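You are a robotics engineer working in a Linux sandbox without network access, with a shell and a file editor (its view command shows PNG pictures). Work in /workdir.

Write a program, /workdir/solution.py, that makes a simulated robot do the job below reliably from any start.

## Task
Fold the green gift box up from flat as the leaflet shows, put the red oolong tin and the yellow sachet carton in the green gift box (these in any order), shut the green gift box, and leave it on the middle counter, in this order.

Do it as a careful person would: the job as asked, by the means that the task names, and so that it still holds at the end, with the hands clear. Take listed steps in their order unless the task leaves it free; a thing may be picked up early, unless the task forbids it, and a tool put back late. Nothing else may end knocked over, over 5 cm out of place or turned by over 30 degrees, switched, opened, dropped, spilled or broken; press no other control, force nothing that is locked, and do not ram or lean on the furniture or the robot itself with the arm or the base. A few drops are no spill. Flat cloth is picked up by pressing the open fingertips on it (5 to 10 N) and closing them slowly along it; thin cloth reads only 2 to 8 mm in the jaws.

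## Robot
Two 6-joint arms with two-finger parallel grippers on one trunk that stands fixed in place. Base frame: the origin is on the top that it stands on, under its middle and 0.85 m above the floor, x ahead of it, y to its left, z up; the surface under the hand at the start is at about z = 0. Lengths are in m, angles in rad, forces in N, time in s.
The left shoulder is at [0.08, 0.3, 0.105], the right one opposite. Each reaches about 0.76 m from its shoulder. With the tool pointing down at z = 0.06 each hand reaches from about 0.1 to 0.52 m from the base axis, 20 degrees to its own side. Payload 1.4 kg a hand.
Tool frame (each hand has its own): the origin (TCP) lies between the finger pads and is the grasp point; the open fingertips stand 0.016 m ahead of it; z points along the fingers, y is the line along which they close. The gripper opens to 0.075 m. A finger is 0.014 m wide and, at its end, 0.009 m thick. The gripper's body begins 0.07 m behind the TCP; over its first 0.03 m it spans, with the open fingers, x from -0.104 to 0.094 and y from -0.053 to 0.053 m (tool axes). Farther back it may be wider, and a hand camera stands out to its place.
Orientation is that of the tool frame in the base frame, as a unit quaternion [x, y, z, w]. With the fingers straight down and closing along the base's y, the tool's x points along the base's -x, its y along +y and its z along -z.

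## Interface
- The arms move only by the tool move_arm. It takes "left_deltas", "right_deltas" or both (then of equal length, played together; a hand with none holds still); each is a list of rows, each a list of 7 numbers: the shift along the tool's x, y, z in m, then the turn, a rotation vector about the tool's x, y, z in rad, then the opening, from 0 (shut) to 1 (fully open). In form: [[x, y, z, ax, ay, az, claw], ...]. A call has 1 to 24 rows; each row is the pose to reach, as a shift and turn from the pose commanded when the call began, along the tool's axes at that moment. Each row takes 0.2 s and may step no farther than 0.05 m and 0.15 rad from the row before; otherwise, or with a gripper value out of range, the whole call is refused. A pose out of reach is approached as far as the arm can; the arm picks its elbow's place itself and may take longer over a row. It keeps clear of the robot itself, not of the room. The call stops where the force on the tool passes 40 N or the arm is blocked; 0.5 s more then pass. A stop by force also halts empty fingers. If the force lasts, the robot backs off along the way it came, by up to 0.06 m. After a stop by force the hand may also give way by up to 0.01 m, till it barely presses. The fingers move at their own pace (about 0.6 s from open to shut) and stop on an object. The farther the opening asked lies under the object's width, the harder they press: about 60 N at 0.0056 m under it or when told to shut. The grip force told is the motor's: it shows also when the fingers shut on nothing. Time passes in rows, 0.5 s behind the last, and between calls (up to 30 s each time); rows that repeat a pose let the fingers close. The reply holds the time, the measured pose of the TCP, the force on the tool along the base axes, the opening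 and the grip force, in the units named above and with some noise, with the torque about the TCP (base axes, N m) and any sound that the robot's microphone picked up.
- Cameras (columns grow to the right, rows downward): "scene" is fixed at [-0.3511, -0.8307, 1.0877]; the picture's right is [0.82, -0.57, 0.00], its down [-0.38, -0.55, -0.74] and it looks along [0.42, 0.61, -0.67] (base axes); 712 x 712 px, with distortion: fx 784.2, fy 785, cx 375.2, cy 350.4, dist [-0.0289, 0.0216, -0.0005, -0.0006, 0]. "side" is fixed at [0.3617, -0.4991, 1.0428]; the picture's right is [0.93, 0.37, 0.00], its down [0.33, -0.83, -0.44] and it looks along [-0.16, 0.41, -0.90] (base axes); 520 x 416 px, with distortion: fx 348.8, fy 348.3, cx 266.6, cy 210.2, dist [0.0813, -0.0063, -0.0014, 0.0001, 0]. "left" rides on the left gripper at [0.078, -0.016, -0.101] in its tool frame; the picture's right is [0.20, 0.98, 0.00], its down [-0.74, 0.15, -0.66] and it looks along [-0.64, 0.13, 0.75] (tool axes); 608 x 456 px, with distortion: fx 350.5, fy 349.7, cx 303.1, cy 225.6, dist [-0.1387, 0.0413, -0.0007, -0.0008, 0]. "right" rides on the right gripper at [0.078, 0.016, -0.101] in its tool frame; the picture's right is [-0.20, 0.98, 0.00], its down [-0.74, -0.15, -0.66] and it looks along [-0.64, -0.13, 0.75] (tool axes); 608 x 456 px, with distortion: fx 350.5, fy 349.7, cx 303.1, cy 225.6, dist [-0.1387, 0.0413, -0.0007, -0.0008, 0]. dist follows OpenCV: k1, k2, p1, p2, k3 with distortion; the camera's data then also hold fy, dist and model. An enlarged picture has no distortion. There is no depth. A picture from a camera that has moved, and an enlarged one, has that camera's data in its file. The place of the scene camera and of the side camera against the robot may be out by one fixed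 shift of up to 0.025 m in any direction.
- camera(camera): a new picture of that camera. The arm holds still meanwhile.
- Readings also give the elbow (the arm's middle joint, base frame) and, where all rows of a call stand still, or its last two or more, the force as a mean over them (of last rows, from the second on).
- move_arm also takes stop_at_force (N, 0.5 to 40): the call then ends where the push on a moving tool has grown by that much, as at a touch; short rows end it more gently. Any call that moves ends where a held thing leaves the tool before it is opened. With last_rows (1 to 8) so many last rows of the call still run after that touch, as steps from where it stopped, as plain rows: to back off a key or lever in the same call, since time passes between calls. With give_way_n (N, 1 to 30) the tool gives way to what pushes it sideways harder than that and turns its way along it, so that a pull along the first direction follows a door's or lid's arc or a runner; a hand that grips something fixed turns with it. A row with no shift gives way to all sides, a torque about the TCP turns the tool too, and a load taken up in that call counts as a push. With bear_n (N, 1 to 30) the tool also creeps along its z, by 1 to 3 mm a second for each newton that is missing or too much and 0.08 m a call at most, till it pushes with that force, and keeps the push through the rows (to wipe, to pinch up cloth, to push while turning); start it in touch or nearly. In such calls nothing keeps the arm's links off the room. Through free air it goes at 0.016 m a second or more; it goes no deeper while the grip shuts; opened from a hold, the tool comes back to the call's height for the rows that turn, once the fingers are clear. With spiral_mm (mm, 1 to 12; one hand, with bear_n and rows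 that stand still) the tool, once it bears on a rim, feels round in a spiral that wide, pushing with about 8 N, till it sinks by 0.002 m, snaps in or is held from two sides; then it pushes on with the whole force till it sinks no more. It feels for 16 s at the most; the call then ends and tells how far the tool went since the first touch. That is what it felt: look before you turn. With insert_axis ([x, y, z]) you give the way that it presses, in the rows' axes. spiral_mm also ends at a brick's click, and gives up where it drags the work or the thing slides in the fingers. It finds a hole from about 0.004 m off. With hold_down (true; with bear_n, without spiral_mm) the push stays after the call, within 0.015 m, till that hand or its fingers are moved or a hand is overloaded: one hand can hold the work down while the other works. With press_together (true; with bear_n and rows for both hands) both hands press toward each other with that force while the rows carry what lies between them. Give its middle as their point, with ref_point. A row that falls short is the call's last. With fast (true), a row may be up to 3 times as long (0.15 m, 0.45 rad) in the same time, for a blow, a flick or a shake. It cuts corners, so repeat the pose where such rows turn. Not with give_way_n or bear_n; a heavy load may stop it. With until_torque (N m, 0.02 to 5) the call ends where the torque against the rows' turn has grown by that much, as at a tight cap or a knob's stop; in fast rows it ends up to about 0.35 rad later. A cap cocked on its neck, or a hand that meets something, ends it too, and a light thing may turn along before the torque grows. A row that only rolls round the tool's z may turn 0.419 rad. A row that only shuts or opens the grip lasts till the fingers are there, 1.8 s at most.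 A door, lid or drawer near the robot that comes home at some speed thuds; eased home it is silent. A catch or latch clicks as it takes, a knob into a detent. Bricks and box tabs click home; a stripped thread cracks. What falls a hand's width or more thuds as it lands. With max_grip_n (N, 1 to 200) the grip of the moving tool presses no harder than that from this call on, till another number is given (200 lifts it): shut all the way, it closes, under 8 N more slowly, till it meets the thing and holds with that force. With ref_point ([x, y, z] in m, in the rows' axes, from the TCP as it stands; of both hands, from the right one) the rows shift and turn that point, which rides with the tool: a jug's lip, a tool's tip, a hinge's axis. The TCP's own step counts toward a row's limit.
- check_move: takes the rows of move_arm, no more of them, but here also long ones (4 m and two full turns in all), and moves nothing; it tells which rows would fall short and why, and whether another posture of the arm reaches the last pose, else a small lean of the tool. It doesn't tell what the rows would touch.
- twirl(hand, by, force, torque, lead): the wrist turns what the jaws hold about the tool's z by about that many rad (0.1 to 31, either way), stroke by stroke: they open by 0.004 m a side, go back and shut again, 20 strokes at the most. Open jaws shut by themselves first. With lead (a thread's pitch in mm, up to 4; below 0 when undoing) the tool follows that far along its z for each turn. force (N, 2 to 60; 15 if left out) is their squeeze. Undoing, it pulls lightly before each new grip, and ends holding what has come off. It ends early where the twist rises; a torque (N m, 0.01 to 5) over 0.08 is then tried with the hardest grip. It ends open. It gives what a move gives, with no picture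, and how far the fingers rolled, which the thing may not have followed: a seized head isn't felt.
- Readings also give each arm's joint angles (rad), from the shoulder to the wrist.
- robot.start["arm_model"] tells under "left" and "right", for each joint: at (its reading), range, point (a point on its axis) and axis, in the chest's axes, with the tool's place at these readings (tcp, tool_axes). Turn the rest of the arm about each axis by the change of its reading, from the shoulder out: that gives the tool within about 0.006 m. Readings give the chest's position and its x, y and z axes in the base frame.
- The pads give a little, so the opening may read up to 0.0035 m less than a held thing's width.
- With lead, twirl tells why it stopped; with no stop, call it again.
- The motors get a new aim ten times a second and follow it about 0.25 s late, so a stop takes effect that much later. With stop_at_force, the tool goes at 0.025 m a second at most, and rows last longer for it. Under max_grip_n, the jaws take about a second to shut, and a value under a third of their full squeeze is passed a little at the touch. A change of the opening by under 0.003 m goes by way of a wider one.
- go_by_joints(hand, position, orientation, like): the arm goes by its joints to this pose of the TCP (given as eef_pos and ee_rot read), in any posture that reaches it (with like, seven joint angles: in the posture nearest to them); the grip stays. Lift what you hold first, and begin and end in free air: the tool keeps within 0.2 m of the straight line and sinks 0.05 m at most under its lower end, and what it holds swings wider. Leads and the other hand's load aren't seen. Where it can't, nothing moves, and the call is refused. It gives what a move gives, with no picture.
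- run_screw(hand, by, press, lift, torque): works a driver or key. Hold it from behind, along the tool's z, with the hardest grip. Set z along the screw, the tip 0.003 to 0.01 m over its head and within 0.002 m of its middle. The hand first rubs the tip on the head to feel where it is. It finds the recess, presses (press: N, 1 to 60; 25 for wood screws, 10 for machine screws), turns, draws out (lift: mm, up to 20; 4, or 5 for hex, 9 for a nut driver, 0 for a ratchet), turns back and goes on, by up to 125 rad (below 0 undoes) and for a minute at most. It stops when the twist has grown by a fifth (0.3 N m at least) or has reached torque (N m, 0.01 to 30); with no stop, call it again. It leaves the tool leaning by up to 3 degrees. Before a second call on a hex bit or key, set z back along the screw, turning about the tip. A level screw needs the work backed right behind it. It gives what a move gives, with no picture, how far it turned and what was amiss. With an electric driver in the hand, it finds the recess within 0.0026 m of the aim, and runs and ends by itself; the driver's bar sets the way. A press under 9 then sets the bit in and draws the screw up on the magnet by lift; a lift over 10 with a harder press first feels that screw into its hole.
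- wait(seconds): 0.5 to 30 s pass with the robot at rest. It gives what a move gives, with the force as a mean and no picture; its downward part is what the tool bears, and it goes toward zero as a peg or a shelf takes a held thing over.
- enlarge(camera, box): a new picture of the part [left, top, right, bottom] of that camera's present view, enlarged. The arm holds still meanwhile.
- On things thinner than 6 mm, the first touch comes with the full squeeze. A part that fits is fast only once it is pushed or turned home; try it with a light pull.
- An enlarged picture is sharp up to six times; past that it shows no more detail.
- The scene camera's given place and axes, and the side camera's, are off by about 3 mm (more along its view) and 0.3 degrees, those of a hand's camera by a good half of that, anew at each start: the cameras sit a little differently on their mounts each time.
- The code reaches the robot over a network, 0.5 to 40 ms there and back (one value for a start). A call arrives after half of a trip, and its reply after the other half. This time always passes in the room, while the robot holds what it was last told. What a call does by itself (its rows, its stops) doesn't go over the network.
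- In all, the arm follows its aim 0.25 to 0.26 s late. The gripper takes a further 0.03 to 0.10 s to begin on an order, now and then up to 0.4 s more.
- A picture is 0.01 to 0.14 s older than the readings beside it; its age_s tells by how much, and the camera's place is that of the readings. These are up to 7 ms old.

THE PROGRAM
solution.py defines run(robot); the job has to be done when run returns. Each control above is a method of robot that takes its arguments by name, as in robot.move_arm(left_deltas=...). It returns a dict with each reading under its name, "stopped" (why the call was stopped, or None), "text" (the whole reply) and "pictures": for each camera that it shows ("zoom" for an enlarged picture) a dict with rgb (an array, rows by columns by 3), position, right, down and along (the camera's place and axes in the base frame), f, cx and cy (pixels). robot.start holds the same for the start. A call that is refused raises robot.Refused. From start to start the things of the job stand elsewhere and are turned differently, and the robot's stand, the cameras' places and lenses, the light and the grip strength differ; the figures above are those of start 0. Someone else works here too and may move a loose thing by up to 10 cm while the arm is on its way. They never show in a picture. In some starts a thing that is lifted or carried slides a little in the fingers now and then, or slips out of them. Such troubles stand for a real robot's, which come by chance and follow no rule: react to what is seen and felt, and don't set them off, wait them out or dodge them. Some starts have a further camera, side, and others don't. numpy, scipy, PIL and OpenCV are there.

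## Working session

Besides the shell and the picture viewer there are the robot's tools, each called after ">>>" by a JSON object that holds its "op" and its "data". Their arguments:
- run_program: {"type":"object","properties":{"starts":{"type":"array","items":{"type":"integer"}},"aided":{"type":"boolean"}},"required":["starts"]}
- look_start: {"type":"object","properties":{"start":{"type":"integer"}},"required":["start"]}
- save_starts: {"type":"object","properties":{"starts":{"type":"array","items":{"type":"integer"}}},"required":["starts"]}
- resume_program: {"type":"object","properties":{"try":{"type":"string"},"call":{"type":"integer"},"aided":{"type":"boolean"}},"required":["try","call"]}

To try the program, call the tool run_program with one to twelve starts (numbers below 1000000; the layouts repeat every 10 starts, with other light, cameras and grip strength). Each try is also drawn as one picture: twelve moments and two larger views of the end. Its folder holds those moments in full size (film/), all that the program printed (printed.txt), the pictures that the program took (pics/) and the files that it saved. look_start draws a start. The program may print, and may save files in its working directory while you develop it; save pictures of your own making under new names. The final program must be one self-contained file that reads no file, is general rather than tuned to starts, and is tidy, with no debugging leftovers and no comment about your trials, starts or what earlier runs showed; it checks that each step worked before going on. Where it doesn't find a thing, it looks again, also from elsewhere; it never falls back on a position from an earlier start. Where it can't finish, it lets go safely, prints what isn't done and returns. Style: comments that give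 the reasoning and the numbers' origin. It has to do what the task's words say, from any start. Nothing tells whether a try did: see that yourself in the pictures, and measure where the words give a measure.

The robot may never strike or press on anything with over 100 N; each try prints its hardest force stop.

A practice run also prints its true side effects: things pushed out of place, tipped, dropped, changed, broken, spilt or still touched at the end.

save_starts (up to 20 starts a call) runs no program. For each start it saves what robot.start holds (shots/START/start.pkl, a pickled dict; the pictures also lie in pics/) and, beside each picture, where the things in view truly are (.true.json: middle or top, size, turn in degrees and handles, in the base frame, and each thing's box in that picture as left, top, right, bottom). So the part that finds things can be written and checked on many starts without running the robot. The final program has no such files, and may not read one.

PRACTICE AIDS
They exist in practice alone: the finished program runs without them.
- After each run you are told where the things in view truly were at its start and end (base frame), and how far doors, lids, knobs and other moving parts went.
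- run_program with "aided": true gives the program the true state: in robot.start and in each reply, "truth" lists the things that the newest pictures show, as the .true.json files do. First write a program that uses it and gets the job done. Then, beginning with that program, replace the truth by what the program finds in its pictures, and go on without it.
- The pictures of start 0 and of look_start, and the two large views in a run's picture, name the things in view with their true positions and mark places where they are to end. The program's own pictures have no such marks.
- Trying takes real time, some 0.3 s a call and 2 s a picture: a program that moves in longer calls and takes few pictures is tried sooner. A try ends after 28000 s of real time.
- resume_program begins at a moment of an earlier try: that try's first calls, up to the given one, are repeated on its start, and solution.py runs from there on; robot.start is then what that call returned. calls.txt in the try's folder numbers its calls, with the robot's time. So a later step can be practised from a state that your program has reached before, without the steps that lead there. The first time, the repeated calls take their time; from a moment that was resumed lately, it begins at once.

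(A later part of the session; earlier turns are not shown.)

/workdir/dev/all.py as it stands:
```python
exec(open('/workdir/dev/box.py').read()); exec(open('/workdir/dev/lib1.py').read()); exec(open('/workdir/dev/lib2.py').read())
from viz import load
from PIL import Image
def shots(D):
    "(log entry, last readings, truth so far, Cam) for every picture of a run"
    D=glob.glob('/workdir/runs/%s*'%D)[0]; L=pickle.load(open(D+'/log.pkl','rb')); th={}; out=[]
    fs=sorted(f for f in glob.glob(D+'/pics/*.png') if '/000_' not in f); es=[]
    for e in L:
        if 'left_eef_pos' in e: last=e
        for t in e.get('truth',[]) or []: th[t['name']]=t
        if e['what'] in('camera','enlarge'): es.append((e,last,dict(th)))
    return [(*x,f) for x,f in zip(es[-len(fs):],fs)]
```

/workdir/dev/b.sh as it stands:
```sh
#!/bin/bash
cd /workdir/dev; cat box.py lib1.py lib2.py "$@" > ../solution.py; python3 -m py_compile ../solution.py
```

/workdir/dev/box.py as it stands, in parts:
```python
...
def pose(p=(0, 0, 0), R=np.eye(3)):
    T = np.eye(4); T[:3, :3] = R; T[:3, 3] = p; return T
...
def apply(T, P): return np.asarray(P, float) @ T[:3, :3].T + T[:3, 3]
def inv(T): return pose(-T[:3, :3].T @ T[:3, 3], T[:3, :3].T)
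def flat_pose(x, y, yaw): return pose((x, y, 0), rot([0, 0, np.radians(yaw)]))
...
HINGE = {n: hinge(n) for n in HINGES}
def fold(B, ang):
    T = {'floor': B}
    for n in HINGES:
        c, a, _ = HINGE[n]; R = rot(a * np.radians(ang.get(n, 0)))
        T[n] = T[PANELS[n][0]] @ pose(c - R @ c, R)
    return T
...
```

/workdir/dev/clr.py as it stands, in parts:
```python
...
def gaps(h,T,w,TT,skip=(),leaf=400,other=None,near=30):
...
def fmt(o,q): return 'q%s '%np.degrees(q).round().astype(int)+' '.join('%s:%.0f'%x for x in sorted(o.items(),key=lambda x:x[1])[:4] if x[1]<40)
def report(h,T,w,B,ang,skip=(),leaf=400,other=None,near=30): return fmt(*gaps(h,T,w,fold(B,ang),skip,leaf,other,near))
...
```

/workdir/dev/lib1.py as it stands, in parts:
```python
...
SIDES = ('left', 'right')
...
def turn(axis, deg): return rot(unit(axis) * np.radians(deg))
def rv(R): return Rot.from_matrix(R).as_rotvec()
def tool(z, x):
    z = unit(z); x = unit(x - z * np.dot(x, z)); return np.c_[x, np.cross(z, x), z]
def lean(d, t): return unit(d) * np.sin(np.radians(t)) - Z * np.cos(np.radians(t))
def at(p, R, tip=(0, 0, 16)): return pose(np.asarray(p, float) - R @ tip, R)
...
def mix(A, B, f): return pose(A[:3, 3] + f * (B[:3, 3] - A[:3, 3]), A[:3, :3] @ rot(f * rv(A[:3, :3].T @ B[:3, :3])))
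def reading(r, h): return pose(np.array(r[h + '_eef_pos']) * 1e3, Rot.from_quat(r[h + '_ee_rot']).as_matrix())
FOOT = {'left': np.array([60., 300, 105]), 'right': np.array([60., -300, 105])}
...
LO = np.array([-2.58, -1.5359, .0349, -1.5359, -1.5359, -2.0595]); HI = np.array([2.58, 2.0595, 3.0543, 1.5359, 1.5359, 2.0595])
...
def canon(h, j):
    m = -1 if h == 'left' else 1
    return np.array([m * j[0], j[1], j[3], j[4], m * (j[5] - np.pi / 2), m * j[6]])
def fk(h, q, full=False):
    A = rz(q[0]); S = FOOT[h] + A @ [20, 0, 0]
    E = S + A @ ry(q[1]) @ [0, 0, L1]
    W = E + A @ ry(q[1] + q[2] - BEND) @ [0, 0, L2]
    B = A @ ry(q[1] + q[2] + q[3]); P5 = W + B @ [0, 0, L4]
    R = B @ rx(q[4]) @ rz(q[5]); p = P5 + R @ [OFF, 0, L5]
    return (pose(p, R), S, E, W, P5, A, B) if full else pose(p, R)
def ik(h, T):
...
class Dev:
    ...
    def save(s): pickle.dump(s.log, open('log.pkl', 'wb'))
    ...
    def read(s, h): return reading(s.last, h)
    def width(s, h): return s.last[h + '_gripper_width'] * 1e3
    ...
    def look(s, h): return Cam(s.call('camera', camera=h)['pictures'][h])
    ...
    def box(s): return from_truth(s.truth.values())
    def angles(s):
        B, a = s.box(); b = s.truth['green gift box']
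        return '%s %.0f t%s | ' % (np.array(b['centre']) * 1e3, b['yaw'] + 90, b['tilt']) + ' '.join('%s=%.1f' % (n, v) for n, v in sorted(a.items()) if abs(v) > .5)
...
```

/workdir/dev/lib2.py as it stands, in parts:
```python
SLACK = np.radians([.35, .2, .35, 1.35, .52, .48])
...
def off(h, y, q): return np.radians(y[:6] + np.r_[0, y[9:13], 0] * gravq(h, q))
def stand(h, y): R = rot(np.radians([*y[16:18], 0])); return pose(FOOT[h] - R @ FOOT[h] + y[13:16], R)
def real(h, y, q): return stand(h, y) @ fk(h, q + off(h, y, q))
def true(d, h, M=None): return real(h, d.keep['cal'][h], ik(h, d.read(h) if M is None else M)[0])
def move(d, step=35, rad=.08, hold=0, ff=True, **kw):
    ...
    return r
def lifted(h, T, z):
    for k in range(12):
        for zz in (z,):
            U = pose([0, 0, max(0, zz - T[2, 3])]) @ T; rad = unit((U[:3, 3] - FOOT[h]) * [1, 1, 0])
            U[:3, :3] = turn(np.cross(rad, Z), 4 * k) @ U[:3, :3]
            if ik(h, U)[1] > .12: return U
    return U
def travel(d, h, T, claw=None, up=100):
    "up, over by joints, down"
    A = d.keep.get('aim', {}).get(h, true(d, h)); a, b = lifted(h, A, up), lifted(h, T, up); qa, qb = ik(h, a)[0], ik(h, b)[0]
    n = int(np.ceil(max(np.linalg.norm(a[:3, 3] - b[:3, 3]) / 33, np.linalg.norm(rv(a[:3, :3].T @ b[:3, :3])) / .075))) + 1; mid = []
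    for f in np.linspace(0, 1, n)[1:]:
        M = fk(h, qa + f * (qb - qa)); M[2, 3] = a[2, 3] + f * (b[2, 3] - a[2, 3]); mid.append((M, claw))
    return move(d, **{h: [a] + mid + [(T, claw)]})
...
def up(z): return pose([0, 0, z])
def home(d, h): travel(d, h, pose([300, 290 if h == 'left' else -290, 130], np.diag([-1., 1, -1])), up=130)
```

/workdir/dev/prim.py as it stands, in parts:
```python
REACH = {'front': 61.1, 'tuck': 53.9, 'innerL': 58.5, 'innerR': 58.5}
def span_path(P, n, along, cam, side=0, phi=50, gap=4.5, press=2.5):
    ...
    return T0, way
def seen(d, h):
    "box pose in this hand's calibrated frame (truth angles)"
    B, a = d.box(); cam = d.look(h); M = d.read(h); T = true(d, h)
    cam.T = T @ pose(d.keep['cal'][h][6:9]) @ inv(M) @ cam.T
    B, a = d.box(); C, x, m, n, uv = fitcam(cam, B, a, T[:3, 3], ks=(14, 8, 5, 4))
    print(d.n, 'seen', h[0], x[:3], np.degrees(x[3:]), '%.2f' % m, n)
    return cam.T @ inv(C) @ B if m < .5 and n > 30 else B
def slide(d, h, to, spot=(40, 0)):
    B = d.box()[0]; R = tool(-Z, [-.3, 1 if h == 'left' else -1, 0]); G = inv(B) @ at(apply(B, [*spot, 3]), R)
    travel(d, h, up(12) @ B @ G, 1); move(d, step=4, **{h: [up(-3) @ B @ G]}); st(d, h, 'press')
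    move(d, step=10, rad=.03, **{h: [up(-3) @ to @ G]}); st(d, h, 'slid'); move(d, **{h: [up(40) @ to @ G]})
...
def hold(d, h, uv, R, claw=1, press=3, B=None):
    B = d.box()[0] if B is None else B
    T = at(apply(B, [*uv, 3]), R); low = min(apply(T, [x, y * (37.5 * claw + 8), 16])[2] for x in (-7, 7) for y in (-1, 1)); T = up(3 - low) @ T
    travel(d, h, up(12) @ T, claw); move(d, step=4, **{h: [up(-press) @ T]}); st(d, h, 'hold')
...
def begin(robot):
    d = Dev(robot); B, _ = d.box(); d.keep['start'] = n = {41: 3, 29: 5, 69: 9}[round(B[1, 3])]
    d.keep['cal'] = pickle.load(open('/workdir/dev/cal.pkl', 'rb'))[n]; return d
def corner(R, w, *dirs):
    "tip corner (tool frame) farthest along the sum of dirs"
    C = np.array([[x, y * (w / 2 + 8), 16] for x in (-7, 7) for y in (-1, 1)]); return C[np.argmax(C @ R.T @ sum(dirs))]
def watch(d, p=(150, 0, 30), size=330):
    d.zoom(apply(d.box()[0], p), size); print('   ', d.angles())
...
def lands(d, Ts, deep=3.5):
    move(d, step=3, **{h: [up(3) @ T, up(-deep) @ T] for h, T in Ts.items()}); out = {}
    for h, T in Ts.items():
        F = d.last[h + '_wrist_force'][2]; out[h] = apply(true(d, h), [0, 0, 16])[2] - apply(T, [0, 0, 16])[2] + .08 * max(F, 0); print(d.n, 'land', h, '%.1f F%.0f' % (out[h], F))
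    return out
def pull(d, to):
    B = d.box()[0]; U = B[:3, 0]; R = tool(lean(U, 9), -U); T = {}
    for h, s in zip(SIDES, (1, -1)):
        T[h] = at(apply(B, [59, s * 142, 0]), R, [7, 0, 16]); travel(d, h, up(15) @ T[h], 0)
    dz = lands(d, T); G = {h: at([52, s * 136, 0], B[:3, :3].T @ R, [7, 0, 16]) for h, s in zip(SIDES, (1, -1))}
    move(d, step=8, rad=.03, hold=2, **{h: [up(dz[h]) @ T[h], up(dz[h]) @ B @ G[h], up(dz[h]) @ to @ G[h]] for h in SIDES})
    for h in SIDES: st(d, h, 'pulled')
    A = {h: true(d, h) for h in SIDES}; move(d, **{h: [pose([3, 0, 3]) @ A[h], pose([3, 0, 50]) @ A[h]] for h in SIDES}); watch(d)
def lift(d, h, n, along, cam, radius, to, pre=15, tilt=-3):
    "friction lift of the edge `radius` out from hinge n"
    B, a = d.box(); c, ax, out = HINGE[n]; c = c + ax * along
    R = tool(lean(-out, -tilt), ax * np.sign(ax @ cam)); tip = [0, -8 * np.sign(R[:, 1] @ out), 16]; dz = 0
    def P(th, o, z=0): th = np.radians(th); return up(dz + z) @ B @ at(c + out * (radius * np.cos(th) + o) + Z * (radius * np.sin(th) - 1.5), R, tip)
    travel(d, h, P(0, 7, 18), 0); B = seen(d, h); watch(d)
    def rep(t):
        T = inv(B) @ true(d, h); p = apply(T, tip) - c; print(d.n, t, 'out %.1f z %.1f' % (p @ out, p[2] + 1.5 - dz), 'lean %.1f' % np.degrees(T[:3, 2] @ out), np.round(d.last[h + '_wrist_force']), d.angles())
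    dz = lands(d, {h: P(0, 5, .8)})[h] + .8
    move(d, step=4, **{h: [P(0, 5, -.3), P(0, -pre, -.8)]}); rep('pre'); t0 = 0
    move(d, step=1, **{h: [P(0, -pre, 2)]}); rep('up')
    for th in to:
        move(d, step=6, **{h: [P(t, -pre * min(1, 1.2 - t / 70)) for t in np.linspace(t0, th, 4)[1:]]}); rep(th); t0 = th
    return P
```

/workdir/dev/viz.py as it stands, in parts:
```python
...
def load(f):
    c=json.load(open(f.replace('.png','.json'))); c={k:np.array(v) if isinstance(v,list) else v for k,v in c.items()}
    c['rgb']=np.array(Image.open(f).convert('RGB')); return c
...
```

```bash
cd /workdir/dev; cat >> prim.py <<'E'
def D(a): return np.array([np.cos(np.radians(a)), np.sin(np.radians(a)), 0])
def ori(az, t, cam): return turn(np.cross(D(az), Z), t) @ tool(-Z, D(cam))
def tips(d, h, B=None): return apply(inv(d.box()[0] if B is None else B) @ true(d, h), [0, 0, 16])
def rep(d, t, *hs):
    print(d.n, t, *['%s %s e%s F%s w%.0f' % (h[0], tips(d, h), (apply(true(d, h), [0, 0, 16]) - apply(d.keep['aim'][h], [0, 0, 16])).round(), np.round(d.last[h + '_wrist_force']), d.width(h)) for h in hs], d.angles())
def chain_end(th, v):
    l = min(.9 * th, 18); return apply(fold(np.eye(4), dict(back=th, lid=l, tuck=l / 3))['tuck'], [266, v, 0])
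E
cat > e12.py <<'E'
def run(robot):
    d = begin(robot); s = d.keep['start']
    try:
        pull(d, flat_pose(100, 105, 0)); home(d, 'left')
        B = d.box()[0]
        hold(d, 'right', (25, 0), B[:3, :3] @ ori(75, 20, 270), claw=0, press=8)
        h = 'left'; dz = 0
        def P(th, o, z=0):
            R = ori(270, np.interp(th, [8, 40], [0, 30]), 90); R = turn(Y, -3) @ R
            return up(dz + z) @ B @ at(chain_end(th, -20) + X * o, R, [0, -8 * np.sign(R[0, 1]), 16])
        travel(d, h, P(0, 7, 18), 0); B = seen(d, h)
        dz = lands(d, {h: P(0, 5, .8)})[h] + .8
        move(d, step=4, left=[P(0, 5, -.3), P(0, -14, -.8)]); rep(d, 'pre', h)
        move(d, step=1, left=[P(0, -14, 2)]); t0 = .5
        for th in (3, 8, 15, 25, 35, 50, 65):
            move(d, step=6, left=[P(t, -np.interp(t, [0, 10], [14, 10]), -np.interp(t, [20, 50], [0, 20])) for t in np.linspace(t0, th, 4)[1:]]); t0 = th
            d.look(h); rep(d, th, h)
        watch(d, (120, 0, 90), 400)
        move(d, left=[P(t, 5, -10) for t in (55, 45)] + [P(45, 30, 25)]); watch(d, (120, 0, 90), 400)
    finally:
        d.save()
E
./b.sh prim.py e12.py
```

```text
(no output)
```

>>> {"op": "run_program", "data": {"starts": [9,5], "aided": true}}

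```text
start 9: the program ran to its end; ended at 50 s after 31 calls; force stops 0; side effects: gift box is still touched; picture: runs/026_start9/film.png
truly, at the start (base frame, m): green gift box middle [0.133, 0.069, 0.002], turned -102.0 degrees; red oolong tin middle [0.289, 0.321, 0.009], turned 114.0 degrees; green gift box inside top [0.137, 0.068, 0.003], turned -102.0 degrees; yellow sachet carton middle [0.372, -0.156, 0.009], turned 23.0 degrees; middle counter top [0.23, 0.02, 0.0], turned -90.0 degrees; gift box leaflet middle [0.504, 0.117, 0.133], turned -90.0 degrees; green gift box left lid wing middle [0.311, 0.128, 0.002], turned to 0.0 degrees (shut 90.0, open 0.0); green gift box left back ear middle [0.233, 0.153, 0.002], turned to 0.0 degrees (shut 90.0, open 0.0); green gift box left inner wall middle [0.17, 0.246, 0.002], turned to -0.0 degrees (shut 90.0, open 0.0); green gift box left wall top middle [0.163, 0.213, 0.002], turned to -0.0 degrees (shut 90.0, open 0.0); green gift box left outer wall middle [0.156, 0.18, 0.002], turned to -0.0 degrees (shut 90.0, open 0.0); green gift box right lid wing middle [0.273, -0.057, 0.002], turned to 0.0 degrees (shut 90.0, open 0.0); green gift box tuck flap middle [0.367, 0.02, 0.002], turned to -0.0 degrees (shut 90.0, open 0.0); green gift box lid middle [0.292, 0.035, 0.002], turned to -0.0 degrees (shut 90.0, open 0.0); green gift box back wall middle [0.213, 0.052, 0.002], turned to -0.0 degrees (shut 90.0, open 0.0); green gift box right back ear middle [0.191, -0.048, 0.002], turned to 0.0 degrees (shut 90.0, open 0.0)
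truly, at the end (base frame, m): green gift box middle [0.098, 0.106, 0.002], turned -90.0 degrees; red oolong tin middle [0.289, 0.321, 0.009], turned 114.0 degrees; green gift box inside top [0.102, 0.106, 0.003], turned -90.0 degrees; yellow sachet carton middle [0.372, -0.156, 0.009], turned 23.0 degrees; middle counter top [0.23, 0.02, 0.0], turned -90.0 degrees; green gift box back wall middle [0.18, 0.107, 0.006], turned to 7.8 degrees (shut 90.0, open 0.0); green gift box front wall middle [0.017, 0.106, 0.002], turned to 0.0 degrees (shut 90.0, open 0.0); green gift box right outer wall middle [0.099, -0.008, 0.002], turned to 0.0 degrees (shut 90.0, open 0.0); green gift box right back ear middle [0.179, 0.004, 0.006], turned to 0.5 degrees (shut 90.0, open 0.0); green gift box left outer wall middle [0.097, 0.22, 0.002], turned to 0.0 degrees (shut 90.0, open 0.0); green gift box left back ear middle [0.178, 0.209, 0.006], turned to 0.0 degrees (shut 90.0, open 0.0); green gift box lid middle [0.259, 0.107, 0.02], turned to 3.4 degrees (shut 90.0, open 0.0); green gift box right front ear middle [0.019, 0.003, 0.002], turned to 0.0 degrees (shut 90.0, open 0.0); green gift box left front ear middle [0.017, 0.208, 0.002], turned to 0.0 degrees (shut 90.0, open 0.0); green gift box right wall top middle [0.099, -0.042, 0.002], turned to 0.0 degrees (shut 90.0, open 0.0); green gift box left wall top middle [0.097, 0.254, 0.002], turned to 0.1 degrees (shut 90.0, open 0.0)
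truly, parts that move: green gift box left lid wing turns from 90 (shut) to 0 (open) degrees: 0 at the start, 0 to 0 on the way, 0 at the end; green gift box left back ear turns from 90 (shut) to 0 (open) degrees: 0 at the start, 0 to 0.1 on the way, 0 at the end; green gift box left inner wall turns from 90 (shut) to 0 (open) degrees: -0 at the start, -0 to -0 on the way, 0 at the end; green gift box left wall top turns from 90 (shut) to 0 (open) degrees: -0 at the start, -0 to 0.1 on the way, 0.1 at the end; green gift box left outer wall turns from 90 (shut) to 0 (open) degrees: -0 at the start, -0 to -0 on the way, 0 at the end; green gift box right lid wing turns from 90 (shut) to 0 (open) degrees: 0 at the start, 0 to 0 on the way, 0 at the end; green gift box tuck flap turns from 90 (shut) to 0 (open) degrees: -0 at the start, -0 to 6 on the way, 6 at the end; green gift box lid turns from 90 (shut) to 0 (open) degrees: -0 at the start, -0 to 16.4 on the way, 3.4 at the end
3 land left -0.4 F21
3 land right -2.3 F7
4 pulled l tip [157.1 244.4  -0.4] err [-1.8  3.4 -1.1] [0.7 0.4 0.7] F [ 0. -2.  0.] w0.0 g45
4 pulled r tip [157.  -31.   -0.2] err [-1.9  0.   1. ] [-0.2  0.2  0.1] F [-2. -6. -0.] w0.0 g44
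    [ 98. 106.   2.] 0 t0 | 
9 hold r tip [121.  106.1   1.3] err [-2.   0.1  3.2] [ 0.   0.1 -0.3] F [ 0.  1. 14.] w0.0 g45
11 seen l [-1.   1.7  4.6] [ 0.9 -0.4 -0.2] 0.15 81
12 land left 2.2 F14
13 pre l [274.8 -23.9  -0.5] e[14. -2.  1.] F[ 6. -2.  3.] w0 [ 98. 106.   2.] 0 t0 | 
16 3 l [270.  -23.2  20.3] e[ 9. -1.  2.] F[ 3. -1. -4.] w0 [ 98. 106.   2.] 0 t0 | back=3.1 lid=3.0
18 8 l [264.7 -23.4  50.2] e[ 7. -2.  0.] F[ 3. -1. -3.] w0 [ 98. 106.   2.] 0 t0 | back=7.8 lid=7.3 tuck=2.1
20 15 l [249.7 -21.7  92.6] e[ 6. -1.  1.] F[ 6. -5.  2.] w0 [ 98. 106.   2.] 0 t0 | back=14.5 lid=13.5 tuck=4.7
22 25 l [227.8 -22.1 131.6] e[12. -2.  1.] F[ 5. -4.  2.] w0 [ 98. 106.   2.] 0 t0 | back=25.1 lid=14.5 tuck=5.3
24 35 l [207.2 -22.5 153.6] e[17. -2.  3.] F[ 6. -3.  3.] w0 [ 98. 106.   2.] 0 t0 | back=31.3 lid=16.4 tuck=6.0
26 50 l [139.6 -16.5 170. ] e[-5.  3. -2.] F[ 4. -1.  4.] w0 [ 98. 106.   2.] 0 t0 | back=7.8 lid=3.4 tuck=6.0
NOTE 27 left hand out of reach, approached as far as the arm can: row 8 (row 8: the arm would meet the other arm; short by 0.006 m and 0.0 rad)
28 65 l [111.9 -16.8 181.9] e[20.  3. -8.] F[ 1. -0. -2.] w0 [ 98. 106.   2.] 0 t0 | back=7.8 lid=3.4 tuck=6.0
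    [ 98. 106.   2.] 0 t0 | back=7.8 lid=3.4 tuck=6.0
    [ 98. 106.   2.] 0 t0 | back=7.8 lid=3.4 tuck=6.0

start 5: the program ran to its end; ended at 52 s after 32 calls; force stops 0; side effects: gift box is still touched; picture: runs/026_start5/film.png
truly, at the start (base frame, m): green gift box middle [0.139, 0.029, 0.002], turned -93.0 degrees; red oolong tin middle [0.27, 0.369, 0.009], turned 16.0 degrees; green gift box inside top [0.143, 0.029, 0.003], turned -93.0 degrees; yellow sachet carton middle [0.25, -0.222, 0.009], turned -67.0 degrees; middle counter top [0.23, 0.02, 0.0], turned -90.0 degrees; gift box leaflet middle [0.502, 0.092, 0.133], turned -90.0 degrees; green gift box left lid wing middle [0.307, 0.114, 0.002], turned to 0.0 degrees (shut 90.0, open 0.0); green gift box left back ear middle [0.225, 0.127, 0.002], turned to 0.0 degrees (shut 90.0, open 0.0); green gift box right lid wing middle [0.296, -0.074, 0.002], turned to 0.0 degrees (shut 90.0, open 0.0); green gift box left inner wall middle [0.149, 0.21, 0.002], turned to -0.0 degrees (shut 90.0, open 0.0); green gift box left wall top middle [0.147, 0.177, 0.002], turned to -0.0 degrees (shut 90.0, open 0.0); green gift box tuck flap middle [0.377, 0.016, 0.002], turned to -0.0 degrees (shut 90.0, open 0.0); green gift box right back ear middle [0.213, -0.078, 0.002], turned to 0.0 degrees (shut 90.0, open 0.0); green gift box lid middle [0.301, 0.02, 0.002], turned to -0.0 degrees (shut 90.0, open 0.0); green gift box left outer wall middle [0.145, 0.143, 0.002], turned to -0.0 degrees (shut 90.0, open 0.0); green gift box right inner wall middle [0.128, -0.151, 0.002], turned to -0.0 degrees (shut 90.0, open 0.0)
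truly, at the end (base frame, m): green gift box middle [0.101, 0.101, 0.002], turned -90.0 degrees; red oolong tin middle [0.27, 0.369, 0.009], turned 16.0 degrees; green gift box inside top [0.105, 0.101, 0.003], turned -90.0 degrees; yellow sachet carton middle [0.25, -0.222, 0.009], turned -67.0 degrees; middle counter top [0.23, 0.02, 0.0], turned -90.0 degrees; green gift box back wall middle [0.183, 0.1, 0.005], turned to 6.7 degrees (shut 90.0, open 0.0); green gift box front wall middle [0.02, 0.101, 0.002], turned to 0.0 degrees (shut 90.0, open 0.0); green gift box right back ear middle [0.181, -0.002, 0.005], turned to 0.1 degrees (shut 90.0, open 0.0); green gift box right outer wall middle [0.101, -0.013, 0.002], turned to 0.0 degrees (shut 90.0, open 0.0); green gift box left back ear middle [0.183, 0.203, 0.005], turned to 0.2 degrees (shut 90.0, open 0.0); green gift box left outer wall middle [0.102, 0.215, 0.002], turned to 0.0 degrees (shut 90.0, open 0.0); green gift box lid middle [0.255, 0.1, 0.036], turned to 26.1 degrees (shut 90.0, open 0.0); green gift box tuck flap middle [0.32, 0.099, 0.078], turned to 1.0 degrees (shut 90.0, open 0.0); green gift box right wall top middle [0.1, -0.047, 0.002], turned to 0.0 degrees (shut 90.0, open 0.0); green gift box left front ear middle [0.022, 0.204, 0.002], turned to 0.0 degrees (shut 90.0, open 0.0); green gift box left wall top middle [0.103, 0.249, 0.002], turned to 0.1 degrees (shut 90.0, open 0.0)
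truly, parts that move: green gift box left lid wing turns from 90 (shut) to 0 (open) degrees: 0 at the start, 0 to 0 on the way, 0 at the end; green gift box left back ear turns from 90 (shut) to 0 (open) degrees: 0 at the start, 0 to 0.2 on the way, 0.2 at the end; green gift box right lid wing turns from 90 (shut) to 0 (open) degrees: 0 at the start, 0 to 0 on the way, 0 at the end; green gift box left inner wall turns from 90 (shut) to 0 (open) degrees: -0 at the start, -0 to -0 on the way, -0 at the end; green gift box left wall top turns from 90 (shut) to 0 (open) degrees: -0 at the start, -0 to 0.1 on the way, 0.1 at the end; green gift box tuck flap turns from 90 (shut) to 0 (open) degrees: -0 at the start, -0 to 5.7 on the way, 1 at the end; green gift box right back ear turns from 90 (shut) to 0 (open) degrees: 0 at the start, 0 to 0.1 on the way, 0.1 at the end; green gift box lid turns from 90 (shut) to 0 (open) degrees: -0 at the start, -0 to 62.6 on the way, 26.1 at the end
3 land left 0.7 F22
3 land right -2.3 F10
NOTE 4 left hand out of reach, approached as far as the arm can: row 15 (row 15: the arm would meet the robot's body; short by 0.007 m and 0.0 rad)
4 pulled l tip [162.6 234.5   1.1] err [ 3.7 -6.5 -0.8] [-0.4  0.2  0.2] F [ 2. -3.  3.] w0.3 g45
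4 pulled r tip [157.  -37.3  -0.9] err [-1.9 -6.3  0.3] [-1.8  0.2  0.3] F [-1. -6.  0.] w0.0 g42
    [102. 100.   2.] 0 t0 | 
10 hold r tip [127.4 100.6   1.3] err [0.4 0.6 3.3] [ 0.3  0.1 -0.2] F [ 0. -1. 15.] w0.0 g43
12 seen l [-1.8  5.9  4.7] [ 1.1 -0.2  0.7] 0.12 82
13 land left 3.2 F26
14 pre l [271.4 -26.2  -0.3] e[10.  1.  1.] F[ 7. -1. 11.] w0 [102. 101.   2.] 0 t0 | 
17 3 l [269.3 -25.7  14.5] e[ 7.  1. -5.] F[ 5.  0. -4.] w0 [102. 101.   2.] 0 t0 | back=1.9 lid=2.2
19 8 l [265.5 -25.8  45.5] e[ 6.  1. -5.] F[ 6.  1. -3.] w0 [101. 101.   2.] 0 t0 | back=6.6 lid=6.8 tuck=1.9
21 15 l [251.6 -25.   85. ] e[ 7.  0. -8.] F[ 6. -4. -1.] w0 [101. 101.   2.] 0 t0 | back=12.8 lid=13.3 tuck=4.9
23 25 l [227.3 -26.1 127.3] e[10. -2. -4.] F[ 7. -2.  3.] w0 [101. 101.   2.] 0 t0 | back=23.9 lid=16.5 tuck=5.6
25 35 l [203.6 -25.7 147.9] e[12. -2. -4.] F[ 6. -2.  4.] w0 [101. 101.   2.] 0 t0 | back=25.2 lid=26.5 tuck=5.7
27 50 l [145.5 -24.6 168. ] e[-0. -2. -4.] F[ 4. -2.  3.] w0 [101. 101.   2.] 0 t0 | back=19.5 lid=57.7 tuck=5.7
29 65 l [ 94.2 -19.5 185.8] e[ 1.  2. -4.] F[9. 0. 3.] w0 [101. 101.   2.] 0 t0 | back=32.0 lid=62.6 tuck=5.1
    [101. 101.   2.] 0 t0 | back=31.7 lid=62.6 tuck=5.0
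    [101. 101.   2.] 0 t0 | back=6.7 lid=26.1 tuck=1.0
```

```bash
cd /workdir/dev
cat > t.py <<'E'
from clr import *
B=flat_pose(100,105,0)
def lifter(th,v,o=0):
    R=turn(Y,-3)@ori(270,0,90); return B@at([212.1+54*np.cos(np.radians(th))+o,v,54*np.sin(np.radians(th))],R,[0,-8*np.sign(R[0,1]),16])
res=[]
for u in (135,150):
  for az in (0,20,45,70):
    for t in (25,35,45):
      for cam in (200,240,270,300):
        H=B@at([u,0,3],ori(az,t,cam)); g=[]
        for th in (0,80):
            o,q=gaps('right',H,0,fold(B,dict(tuck=th)),skip=('lid',),other=('left',lifter(th,0,-15),0)); g.append((min(o.values()),o['other'],fmt(o,q)))
        res.append((min(x[0] for x in g),min(x[1] for x in g),u,az,t,cam,g[1][2]))
res.sort(key=lambda r:-min(r[0]*3,r[1]))
for r in res[:10]: print(np.round(r[:2]),*r[2:])
for th in (0,40,80): print(report('left',lifter(th,0),0,B,dict(tuck=th),skip=('tuck',)))
E
python3 t.py
```

```text
[14. 30.] 150 20 45 270 q[ 81  31 102  21  38 -18] lid:14 table:17 back:18 bearR:27
[11. 28.] 135 20 35 270 q[ 80  32  94  34  30 -15] back:11 lid:19 table:22 other:28
[ 8. 42.] 135 20 45 270 q[ 83  31 102  23  39 -16] back:8 lid:15 table:17 post:19
[ 8. 23.] 135 45 45 270 q[ 78  19 120   1  22 -21] bearR:8 back:9 table:11 lid:14
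[ 7. 26.] 135 45 45 300 q[ 80  20 122  -1  24 -48] back:7 lid:14 table:17 other:26
[11. 18.] 135 70 45 300 q[ 71  14 129  -7   1 -49] back:11 lid:14 table:14 other:23
[17. 17.] 150 20 35 270 q[ 78  33  94  33  29 -18] other:17 lid:19 table:22 back:23
[14. 15.] 150 45 45 300 q[ 78  20 122  -2  23 -50] lid:14 other:15 back:17 table:17
[ 5. 21.] 135 20 45 300 q[ 85  32 104  21  40 -43] back:5 post:8 table:15 lid:16
[12. 12.] 135 45 35 270 q[ 75  22 109  18  17 -19] back:12 other:12 lid:19 table:22
q[-38  28  94  55  -2  52] leaf:17 tuck:28 table:31
q[-39  24  92  61  -2  51] tuck:28
q[-43  18  96  63  -2  47] tuck:29
```

```bash
cd /workdir/dev; cat > t.py <<'E'
from all import *
def jac(h,q,tip=(0,0,0)):
    T,S,E,W,P5,A,B=fk(h,q,True); ax=np.array([Z,A[:,1],A[:,1],A[:,1],B[:,0],T[:3,2]]); pt=np.array([FOOT[h],S,E,W,P5,P5])
    return np.cross(ax,apply(T,tip)-pt)/1e3,ax
rows=[]
for f in sorted(glob.glob('/workdir/runs/02[2-6]*/log.pkl')):
    L=pickle.load(open(f,'rb'))
    for e in L:
        if e['what']!='move_arm' or e['stopped'] or 'out of reach' in e['text']: continue
        cmd=pickle.loads(e['state'])[0]
        for h in SIDES:
            q=canon(h,e[h+'_joint angles']); qc=ik(h,cmd[h])[0]; qm=ik(h,reading(e,h))[0]
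            Jv,Jw=jac(h,q); tau=Jv@e[h+'_wrist_force']+Jw@e[h+'_wrist_torque']
            rows.append((*(qc-qm),*tau,np.linalg.norm(e[h+'_wrist_force']),*(qm-q)))
R=np.array(rows); print(len(R),np.degrees(R[:,13:].std(0)))
np.set_printoptions(precision=3)
for j in range(6):
    x,y=R[:,j],-R[:,6+j]; w=np.ones(len(x))
    for it in range(5):
        p=np.polyfit(x,y,1,w=w); r=y-np.polyval(p,x); w=1/np.sqrt(1+(r/np.std(r))**2)
    print(j+1,p,'res',np.std(r),'std',np.std(y),'max dq',np.degrees(abs(x).max()))
E
python3 t.py
```

```text
292 [0.  0.1 0.1 0.1 0.1 0.1]
1 [ 8.585 -0.104] res 0.55338735076032 std 0.5654069968565413 max dq 0.9993112736366363
2 [274.407   0.77 ] res 1.7542181882704861 std 2.405027032480459 max dq 1.4859027628427213
3 [80.579  0.697] res 1.54942861999104 std 1.7181731208836388 max dq 3.188115781451313
4 [10.233 -0.022] res 0.5915377346834293 std 0.6643014619755083 max dq 5.5680825251871795
5 [13.29  0.02] res 0.15565569534231455 std 0.2806231357341038 max dq 4.997847540244137
6 [ 9.064 -0.003] res 0.08619694585177681 std 0.11379176140151101 max dq 1.839228885154609
```

```bash
cd /workdir/dev; cat >> t.py <<'E'
np.set_printoptions(precision=2)
big=R[R[:,12]>7]
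for r in big[::2][:34]: print(np.degrees(r[:6]),-r[6:12],round(r[12]))
E
python3 t.py | tail -35; python3 -c "
import pickle;L=pickle.load(open('/workdir/runs/026_start5/log.pkl','rb'));print(L[13]['text'])"
```

```text
6 [ 9.064 -0.003] res 0.08619694585177681 std 0.11379176140151101 max dq 1.839228885154609
[-0.1   0.29  0.17 -0.72 -0.1  -0.26] [-0.18  2.96  3.16  0.78 -0.    0.13] 10
[ 0.19  0.23 -0.3  -0.48 -0.09 -0.29] [-0.29  5.96  4.81  0.38  0.14  0.04] 18
[ 0.12  0.38 -0.35  0.72 -0.22 -0.75] [ 0.39 -0.9  -2.05 -1.33  0.18 -0.28] 7
[-0.15  0.99 -0.09 -0.91 -0.01 -0.43] [-1.19  4.94  4.01  0.61 -0.01  0.07] 14
[-0.43  0.76  0.45 -2.85  3.41 -0.43] [-3.04  4.93  2.37 -0.86  0.91 -0.14] 18
[-0.15  0.79  0.66 -2.15 -0.22 -0.38] [-0.03  5.13  3.11 -0.46 -0.   -0.11] 23
[-0.12  1.1   0.25 -1.42 -0.47 -0.07] [-0.98  6.12  3.42 -0.54 -0.29 -0.09] 19
[-0.06  0.72  0.64 -2.02 -0.08 -0.34] [-0.11  5.04  2.99 -0.41  0.01 -0.04] 22
[-0.07  0.71  0.67 -2.04 -0.08 -0.35] [-0.18  4.81  2.93 -0.4  -0.02 -0.14] 21
[-0.07  0.71  0.67 -2.   -0.1  -0.44] [-0.12  5.45  3.96  0.14 -0.   -0.08] 22
[-0.07  0.71  0.67 -2.   -0.1  -0.44] [ 0.11  5.15  3.18 -0.3  -0.15 -0.09] 22
[-0.07  0.71  0.67 -2.   -0.1  -0.44] [-0.01  5.41  3.44 -0.26 -0.05 -0.11] 23
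[-0.05  0.65  0.71 -1.88 -0.24 -0.72] [-0.48  5.08  3.13 -0.38  0.14 -0.18] 22
[-0.06  0.62  0.77 -1.91 -0.25 -0.73] [-0.57  4.81  2.74 -0.52  0.16 -0.19] 22
[-0.03  0.68  0.67 -1.72 -0.2  -0.72] [-0.52  5.08  3.11 -0.36  0.15 -0.22] 22
[-0.12  0.83  0.32 -2.   -0.16 -0.25] [ 0.44  6.35  3.48 -0.55 -0.01  0.09] 25
[-0.04  0.75  0.06 -0.89 -0.34 -0.12] [-0.41  3.31  2.71  0.35 -0.18  0.04] 10
[-0.1   0.81  0.29 -1.79  0.04 -0.21] [ 0.01  5.86  3.2  -0.47  0.12 -0.01] 23
[-0.11  0.79  0.31 -1.8   0.04 -0.22] [ 0.53  5.82  3.18 -0.49 -0.14 -0.01] 23
[-0.32  0.31 -0.31  0.6   3.25 -0.07] [-2.   -0.74 -1.74 -1.07  1.   -0.12] 7
[-0.1   0.89  0.19 -1.51  0.02 -0.13] [ 0.12  5.53  2.75 -0.65 -0.01 -0.02] 22
[-0.08  0.74  0.37 -1.36  0.04 -0.21] [-0.04  5.49  3.01 -0.41  0.08  0.02] 21
[-0.07  0.83  0.22 -1.15  0.07 -0.21] [ 0.08  5.79  3.28 -0.33  0.01  0.02] 22
[-0.06  0.78  0.27 -1.15  0.07 -0.2 ] [ 0.13  5.42  2.7  -0.59  0.03 -0.  ] 22
[ 0.07  0.67  0.54 -1.75 -0.05  0.28] [-0.33  4.25  4.77 -0.42 -0.07  0.02] 23
[ 0.8   0.62 -0.16 -3.09  0.83  0.05] [ 0.59 10.06  6.44 -0.3   0.52 -0.  ] 27
[ 0.59 -0.48 -0.54  3.97  4.34 -1.34] [-1.67  3.61  2.94  0.5   1.08 -0.22] 11
[-0.25 -0.13  0.82 -1.4   0.08 -0.44] [ 0.28  1.86  1.34 -0.52 -0.06  0.04] 9
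[-0.18  0.56  0.51 -1.89 -0.   -0.39] [ 0.    4.95  2.92 -0.05  0.01 -0.03] 14
[-0.51  0.79  0.03 -1.99  0.6   0.3 ] [ 1.08  6.94  4.63 -0.21  0.17  0.  ] 20
[-0.92  0.55 -0.7   2.04  3.49 -1.12] [-1.47  4.06  4.27  1.28  1.04 -0.35] 13
[-0.17  0.54  0.54 -1.9   0.01 -0.38] [ 0.11  4.66  2.6  -0.17 -0.14  0.02] 14
[-0.22  0.58  0.46 -1.78 -0.1  -0.41] [ 0.24  4.54  2.44 -0.27 -0.14  0.03] 14
[-0.24  0.56  0.49 -1.79 -0.1  -0.43] [ 0.06  4.09  1.89 -0.48 -0.1   0.01] 13
time_s: 31.5
left_eef_pos: [0.3825, 0.0866, 0.0135]
left_ee_rot: [0.723, 0.691, 0.004, -0.023]
left_wrist_force: [-2.4, 0.0, 25.5]
left_wrist_torque: [-0.34, -0.09, -0.04]
left_gripper_width: 0.0003
left_finger_force: 45.1
left_joint angles: [0.682, 0.641, 0.0, 1.429, 1.115, 1.585, -0.932]
left_elbow: [0.1967, 0.1868, 0.3157]
right_eef_pos: [0.1191, 0.1078, 0.023]
right_ee_rot: [-0.672, 0.713, 0.107, 0.17]
right_wrist_force: [0.2, -2.4, 13.8]
right_wrist_torque: [-0.22, 0.09, 0.04]
right_gripper_width: 0.0
right_finger_force: 42.3
right_joint angles: [1.456, 0.398, 0.0, 1.768, 0.576, 1.625, -0.065]
right_elbow: [0.0761, -0.18, 0.3473]
left joints allow a turn about the tool's z of: [1.047, -3.142]
chest position: [-0.0001, -0.0, 0.1051]
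chest axes: [[1.0, 0.0, 0.0004], [0.0, 1.0, 0.0001], [-0.0004, -0.0001, 1.0]]
```

```bash
cd /workdir/dev; python3 - <<'E'
s=open('lib2.py').read()
a=s.index('def true(d'); b=s.index('def lifted(')
new='''GIVE = 1 / np.array([200, 400, 280, 14, 15, 10.])
TIP = np.array([0, 0, 16.])
def levers(h, q):
    T, S, E, W, P5, A, B = fk(h, q, True); ax = np.array([Z, A[:, 1], A[:, 1], A[:, 1], B[:, 0], T[:3, 2]])
    return np.cross(ax, apply(T, TIP) - np.array([FOOT[h], S, E, W, P5, P5])) / 1e3
def flex(y): return np.radians([0, *y[9:13], 0])
def load(d, h):
    "joint torques beyond friction, from how far the joints trail their command"
    e = ik(h, d.cmd[h])[0] - ik(h, d.read(h))[0]; return np.sign(e) * np.maximum(abs(e) - SLACK, 0) / GIVE
def true(d, h):
    y = d.keep['cal'][h]; return real(h, y, ik(h, d.read(h))[0] - flex(y) * load(d, h))
def way(w): w = w if isinstance(w, tuple) else (w,); return w + (None,) * (3 - len(w))
def move(d, step=35, rad=.08, hold=0, ff=True, **kw):
    "waypoints: pose or (pose, claw, force that the tip is to exert); None keeps the last"
    ways = {h: kw.pop(h) for h in SIDES if h in kw}; rows = {h: [] for h in ways}; K = d.keep
    for h in ways: K.setdefault('aim', {}).setdefault(h, true(d, h)); K.setdefault('dir', {}).setdefault(h, np.zeros(6)); K.setdefault('F', {}).setdefault(h, np.zeros(3))
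    cur = {h: (K['aim'][h], d.claw[h], K['F'][h]) for h in ways}
    for i in range(len(next(iter(ways.values())))):
        nxt = {h: tuple(c if x is None else x for c, x in zip(cur[h], way(ways[h][i]))) for h in ways}
        k = max(1, *[int(np.ceil(max(np.linalg.norm(nxt[h][0][:3, 3] - cur[h][0][:3, 3]) / step, np.linalg.norm(rv(cur[h][0][:3, :3].T @ nxt[h][0][:3, :3])) / rad, np.linalg.norm((nxt[h][2] - cur[h][2]) * np.array([1, 1, .2])) / 2) - 1e-9)) for h in ways])
        for j in range(1, k + 1):
            for h in ways: rows[h].append((mix(cur[h][0], nxt[h][0], j / k), *[cur[h][m] + j / k * (nxt[h][m] - cur[h][m]) for m in (1, 2)]))
        cur = nxt
    out = {}
    for h in ways:
        y = K['cal'][h]; qr = K.setdefault('q', {}).get(h, ik(h, d.read(h))[0]); e = K['dir'][h]; out[h] = []; low = 9
        for T, c, F in rows[h]:
            q, m = ik(h, inv(stand(h, y)) @ T); q = q - off(h, y, q)
            go = abs(q - qr) > .0015
            e = np.where(go, np.sign(q - qr), e * .5); qr = np.where(go, q, qr)
            q = q + e * SLACK * ff + (GIVE + flex(y)) * (levers(h, q) @ F); low = min(low, m + .1, (HI - q).min(), (q - LO).min())
            out[h].append((fk(h, q), c))
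        if low < .03: print('!! reach', h, round(low, 2))
        K['dir'][h] = e; K['aim'][h] = cur[h][0]; K['F'][h] = cur[h][2] + np.zeros(3); K['q'][h] = qr
    r = d.go(step=49, rad=.148, hold=hold, **out, **kw)
    if r['stopped']:
        for h in (SIDES if '40 N' in r['stopped'] else ways): K['aim'][h] = true(d, h); K['F'][h] = np.zeros(3)
    return r
'''
open('lib2.py','w').write(s[:a]+new+s[b:s.index("REACH = {")]+s[s.index("def seen("):s.index("def slide(d")])
p=open('prim.py').read()
p=p[:p.index('def lift(')]+p[p.index('def D(a)'):p.index('def chain_end')]
p+='''NIL = np.zeros(3)
def low(R, w=0): return corner(R, w, -Z)
def hold(d, h, p, R, force=25, claw=0):
    "press the fingertips on the card at point p"
    T = at(p, R); T = up(p[2] - apply(T, low(R, 75 * claw))[2]) @ T
    travel(d, h, up(12) @ T, claw); move(d, step=3, **{h: [up(3) @ T, (T, None, -10 * Z)]})
    dz = apply(true(d, h), TIP)[2] - apply(T, TIP)[2]; move(d, **{h: [(up(dz) @ T, None, -force * Z)]}); rep(d, 'hold %.1f' % dz, h)
def leave(d, h, off=(0, 0, 40), claw=None):
    T = true(d, h); move(d, **{h: [(T, claw, NIL), pose(off) @ T]})
def touch(d, h, T, force=8):
    "how much higher than T the surface is felt"
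    move(d, step=3, **{h: [up(3) @ T, (up(-1) @ T, None, -force * Z)]}); dz = apply(true(d, h), TIP)[2] - apply(T, TIP)[2]
    print(d.n, 'touch %.1f F%.0f' % (dz, d.last[h + '_wrist_force'][2])); return dz + .3
def lift(d, h, n, along, cam, radius, to, N=7, tilt=3, sink=0):
    "raise the free edge of panel n, whose parent lies flat, with the back of the shut jaws"
    B, a = d.box(); c, ax, out = HINGE[n]; c = c + ax * along; t0 = a[n]; dz = 0
    R = tool(lean(-out, -tilt), ax * np.sign(ax @ cam)); tip = [0, -8 * np.sign(R[:, 1] @ out), 16]
    def edge(th): th = np.radians(th); return c + (out * np.cos(th) + Z * np.sin(th)) * radius + 1.5 * (out * np.sin(th) - Z * np.cos(th))
    drop = min(edge(t0)[2], 14)
    def P(th, o=0, z=0): return up(dz + z - drop) @ B @ at(edge(th) + out * o, R, tip)
    travel(d, h, P(t0, 7, 18 + drop), 0); B = seen(d, h); F = -N * B[:3, :3] @ out
    if drop < 8: dz = touch(d, h, P(t0, 5, .4)) + .4
    move(d, step=3, **{h: [(P(t0, 5), None, NIL), P(t0, 0), (P(t0), None, F)]}); rep(d, 'pre', h)
    move(d, step=1, **{h: [P(t0, 0, 2)]}); t0 += 2
    for th in to:
        move(d, step=4, **{h: [P(t) for t in np.linspace(t0, th, 4)[1:]]}); d.look(h); rep(d, th, h); t0 = th
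    move(d, step=5, **{h: [(P(th - 10), None, F / 2), (P(max(th - 25, 8), 3), None, NIL), P(max(th - 25, 8), 10), P(max(th - 25, 8), 10, 30)]}); d.look(h); rep(d, 'rest', h)
'''
open('prim.py','w').write(p)
E
cat > e12.py <<'E'
def run(robot):
    d = begin(robot); s = d.keep['start']
    try:
        pull(d, flat_pose(100, 105, 0)); home(d, 'left')
        B = d.box()[0]
        hold(d, 'right', apply(B, [145, 0, 3]), B[:3, :3] @ ori(20, 35, 270))
        lift(d, 'left', 'tuck', 0, Y, 53.9, (10, 25, 45))
        lift(d, 'left', 'tuck', 0, Y, 53.9, (45, 65, 85), N=5.5)
        watch(d, (200, 0, 30), 250)
    finally:
        d.save()
E
./b.sh prim.py e12.py
```

```text
Traceback (most recent call last):
  File "<stdin>", line 42, in <module>
ValueError: substring not found
```

>>> {"op": "run_program", "data": {"starts": [9], "aided": true}}

```text
start 9: the program crashed; ended at 0 s after 0 calls; force stops 0; side effects: none; picture: runs/027_start9/film.png
truly, at the start (base frame, m): green gift box middle [0.133, 0.069, 0.002], turned -102.0 degrees; red oolong tin middle [0.289, 0.321, 0.009], turned 114.0 degrees; green gift box inside top [0.137, 0.068, 0.003], turned -102.0 degrees; yellow sachet carton middle [0.372, -0.156, 0.009], turned 23.0 degrees; middle counter top [0.23, 0.02, 0.0], turned -90.0 degrees; gift box leaflet middle [0.504, 0.117, 0.133], turned -90.0 degrees; green gift box left lid wing middle [0.311, 0.128, 0.002], turned to 0.0 degrees (shut 90.0, open 0.0); green gift box left back ear middle [0.233, 0.153, 0.002], turned to 0.0 degrees (shut 90.0, open 0.0); green gift box left inner wall middle [0.17, 0.246, 0.002], turned to -0.0 degrees (shut 90.0, open 0.0); green gift box left wall top middle [0.163, 0.213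, 0.002], turned to -0.0 degrees (shut 90.0, open 0.0); green gift box left outer wall middle [0.156, 0.18, 0.002], turned to -0.0 degrees (shut 90.0, open 0.0); green gift box right lid wing middle [0.273, -0.057, 0.002], turned to 0.0 degrees (shut 90.0, open 0.0); green gift box tuck flap middle [0.367, 0.02, 0.002], turned to -0.0 degrees (shut 90.0, open 0.0); green gift box lid middle [0.292, 0.035, 0.002], turned to -0.0 degrees (shut 90.0, open 0.0); green gift box back wall middle [0.213, 0.052, 0.002], turned to -0.0 degrees (shut 90.0, open 0.0); green gift box right back ear middle [0.191, -0.048, 0.002], turned to 0.0 degrees (shut 90.0, open 0.0)
truly, at the end (base frame, m): green gift box middle [0.133, 0.069, 0.002], turned -102.0 degrees; red oolong tin middle [0.289, 0.321, 0.009], turned 114.0 degrees; green gift box inside top [0.137, 0.068, 0.003], turned -102.0 degrees; yellow sachet carton middle [0.372, -0.156, 0.009], turned 23.0 degrees; middle counter top [0.23, 0.02, 0.0], turned -90.0 degrees; gift box leaflet middle [0.504, 0.117, 0.133], turned -90.0 degrees; green gift box left lid wing middle [0.311, 0.128, 0.002], turned to 0.0 degrees (shut 90.0, open 0.0); green gift box left back ear middle [0.233, 0.153, 0.002], turned to 0.0 degrees (shut 90.0, open 0.0); green gift box left inner wall middle [0.17, 0.246, 0.002], turned to -0.0 degrees (shut 90.0, open 0.0); green gift box left wall top middle [0.163, 0.213, 0.002], turned to -0.0 degrees (shut 90.0, open 0.0); green gift box left outer wall middle [0.156, 0.18, 0.002], turned to -0.0 degrees (shut 90.0, open 0.0); green gift box right lid wing middle [0.273, -0.057, 0.002], turned to 0.0 degrees (shut 90.0, open 0.0); green gift box tuck flap middle [0.367, 0.02, 0.002], turned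 to -0.0 degrees (shut 90.0, open 0.0); green gift box lid middle [0.292, 0.035, 0.002], turned to -0.0 degrees (shut 90.0, open 0.0); green gift box back wall middle [0.213, 0.052, 0.002], turned to -0.0 degrees (shut 90.0, open 0.0); green gift box right back ear middle [0.191, -0.048, 0.002], turned to 0.0 degrees (shut 90.0, open 0.0)
truly, parts that move: green gift box left lid wing turns from 90 (shut) to 0 (open) degrees: 0 at the start, 0 to 0 on the way, 0 at the end; green gift box left back ear turns from 90 (shut) to 0 (open) degrees: 0 at the start, 0 to 0 on the way, 0 at the end; green gift box left inner wall turns from 90 (shut) to 0 (open) degrees: -0 at the start, -0 to -0 on the way, -0 at the end; green gift box left wall top turns from 90 (shut) to 0 (open) degrees: -0 at the start, -0 to -0 on the way, -0 at the end; green gift box left outer wall turns from 90 (shut) to 0 (open) degrees: -0 at the start, -0 to -0 on the way, -0 at the end; green gift box right lid wing turns from 90 (shut) to 0 (open) degrees: 0 at the start, 0 to 0 on the way, 0 at the end; green gift box tuck flap turns from 90 (shut) to 0 (open) degrees: -0 at the start, -0 to -0 on the way, -0 at the end; green gift box lid turns from 90 (shut) to 0 (open) degrees: -0 at the start, -0 to -0 on the way, -0 at the end
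Traceback (most recent call last):
  File "solution.py", line 337, in run
    pull(d, flat_pose(100, 105, 0)); home(d, 'left')
    ~~~~^^^^^^^^^^^^^^^^^^^^^^^^^^^
  File "solution.py", line 308, in pull
    T[h] = at(apply(B, [59, s * 142, 0]), R, [7, 0, 16]); travel(d, h, up(15) @ T[h], 0)
                                                          ^^^^^^
NameError: name 'travel' is not defined
```

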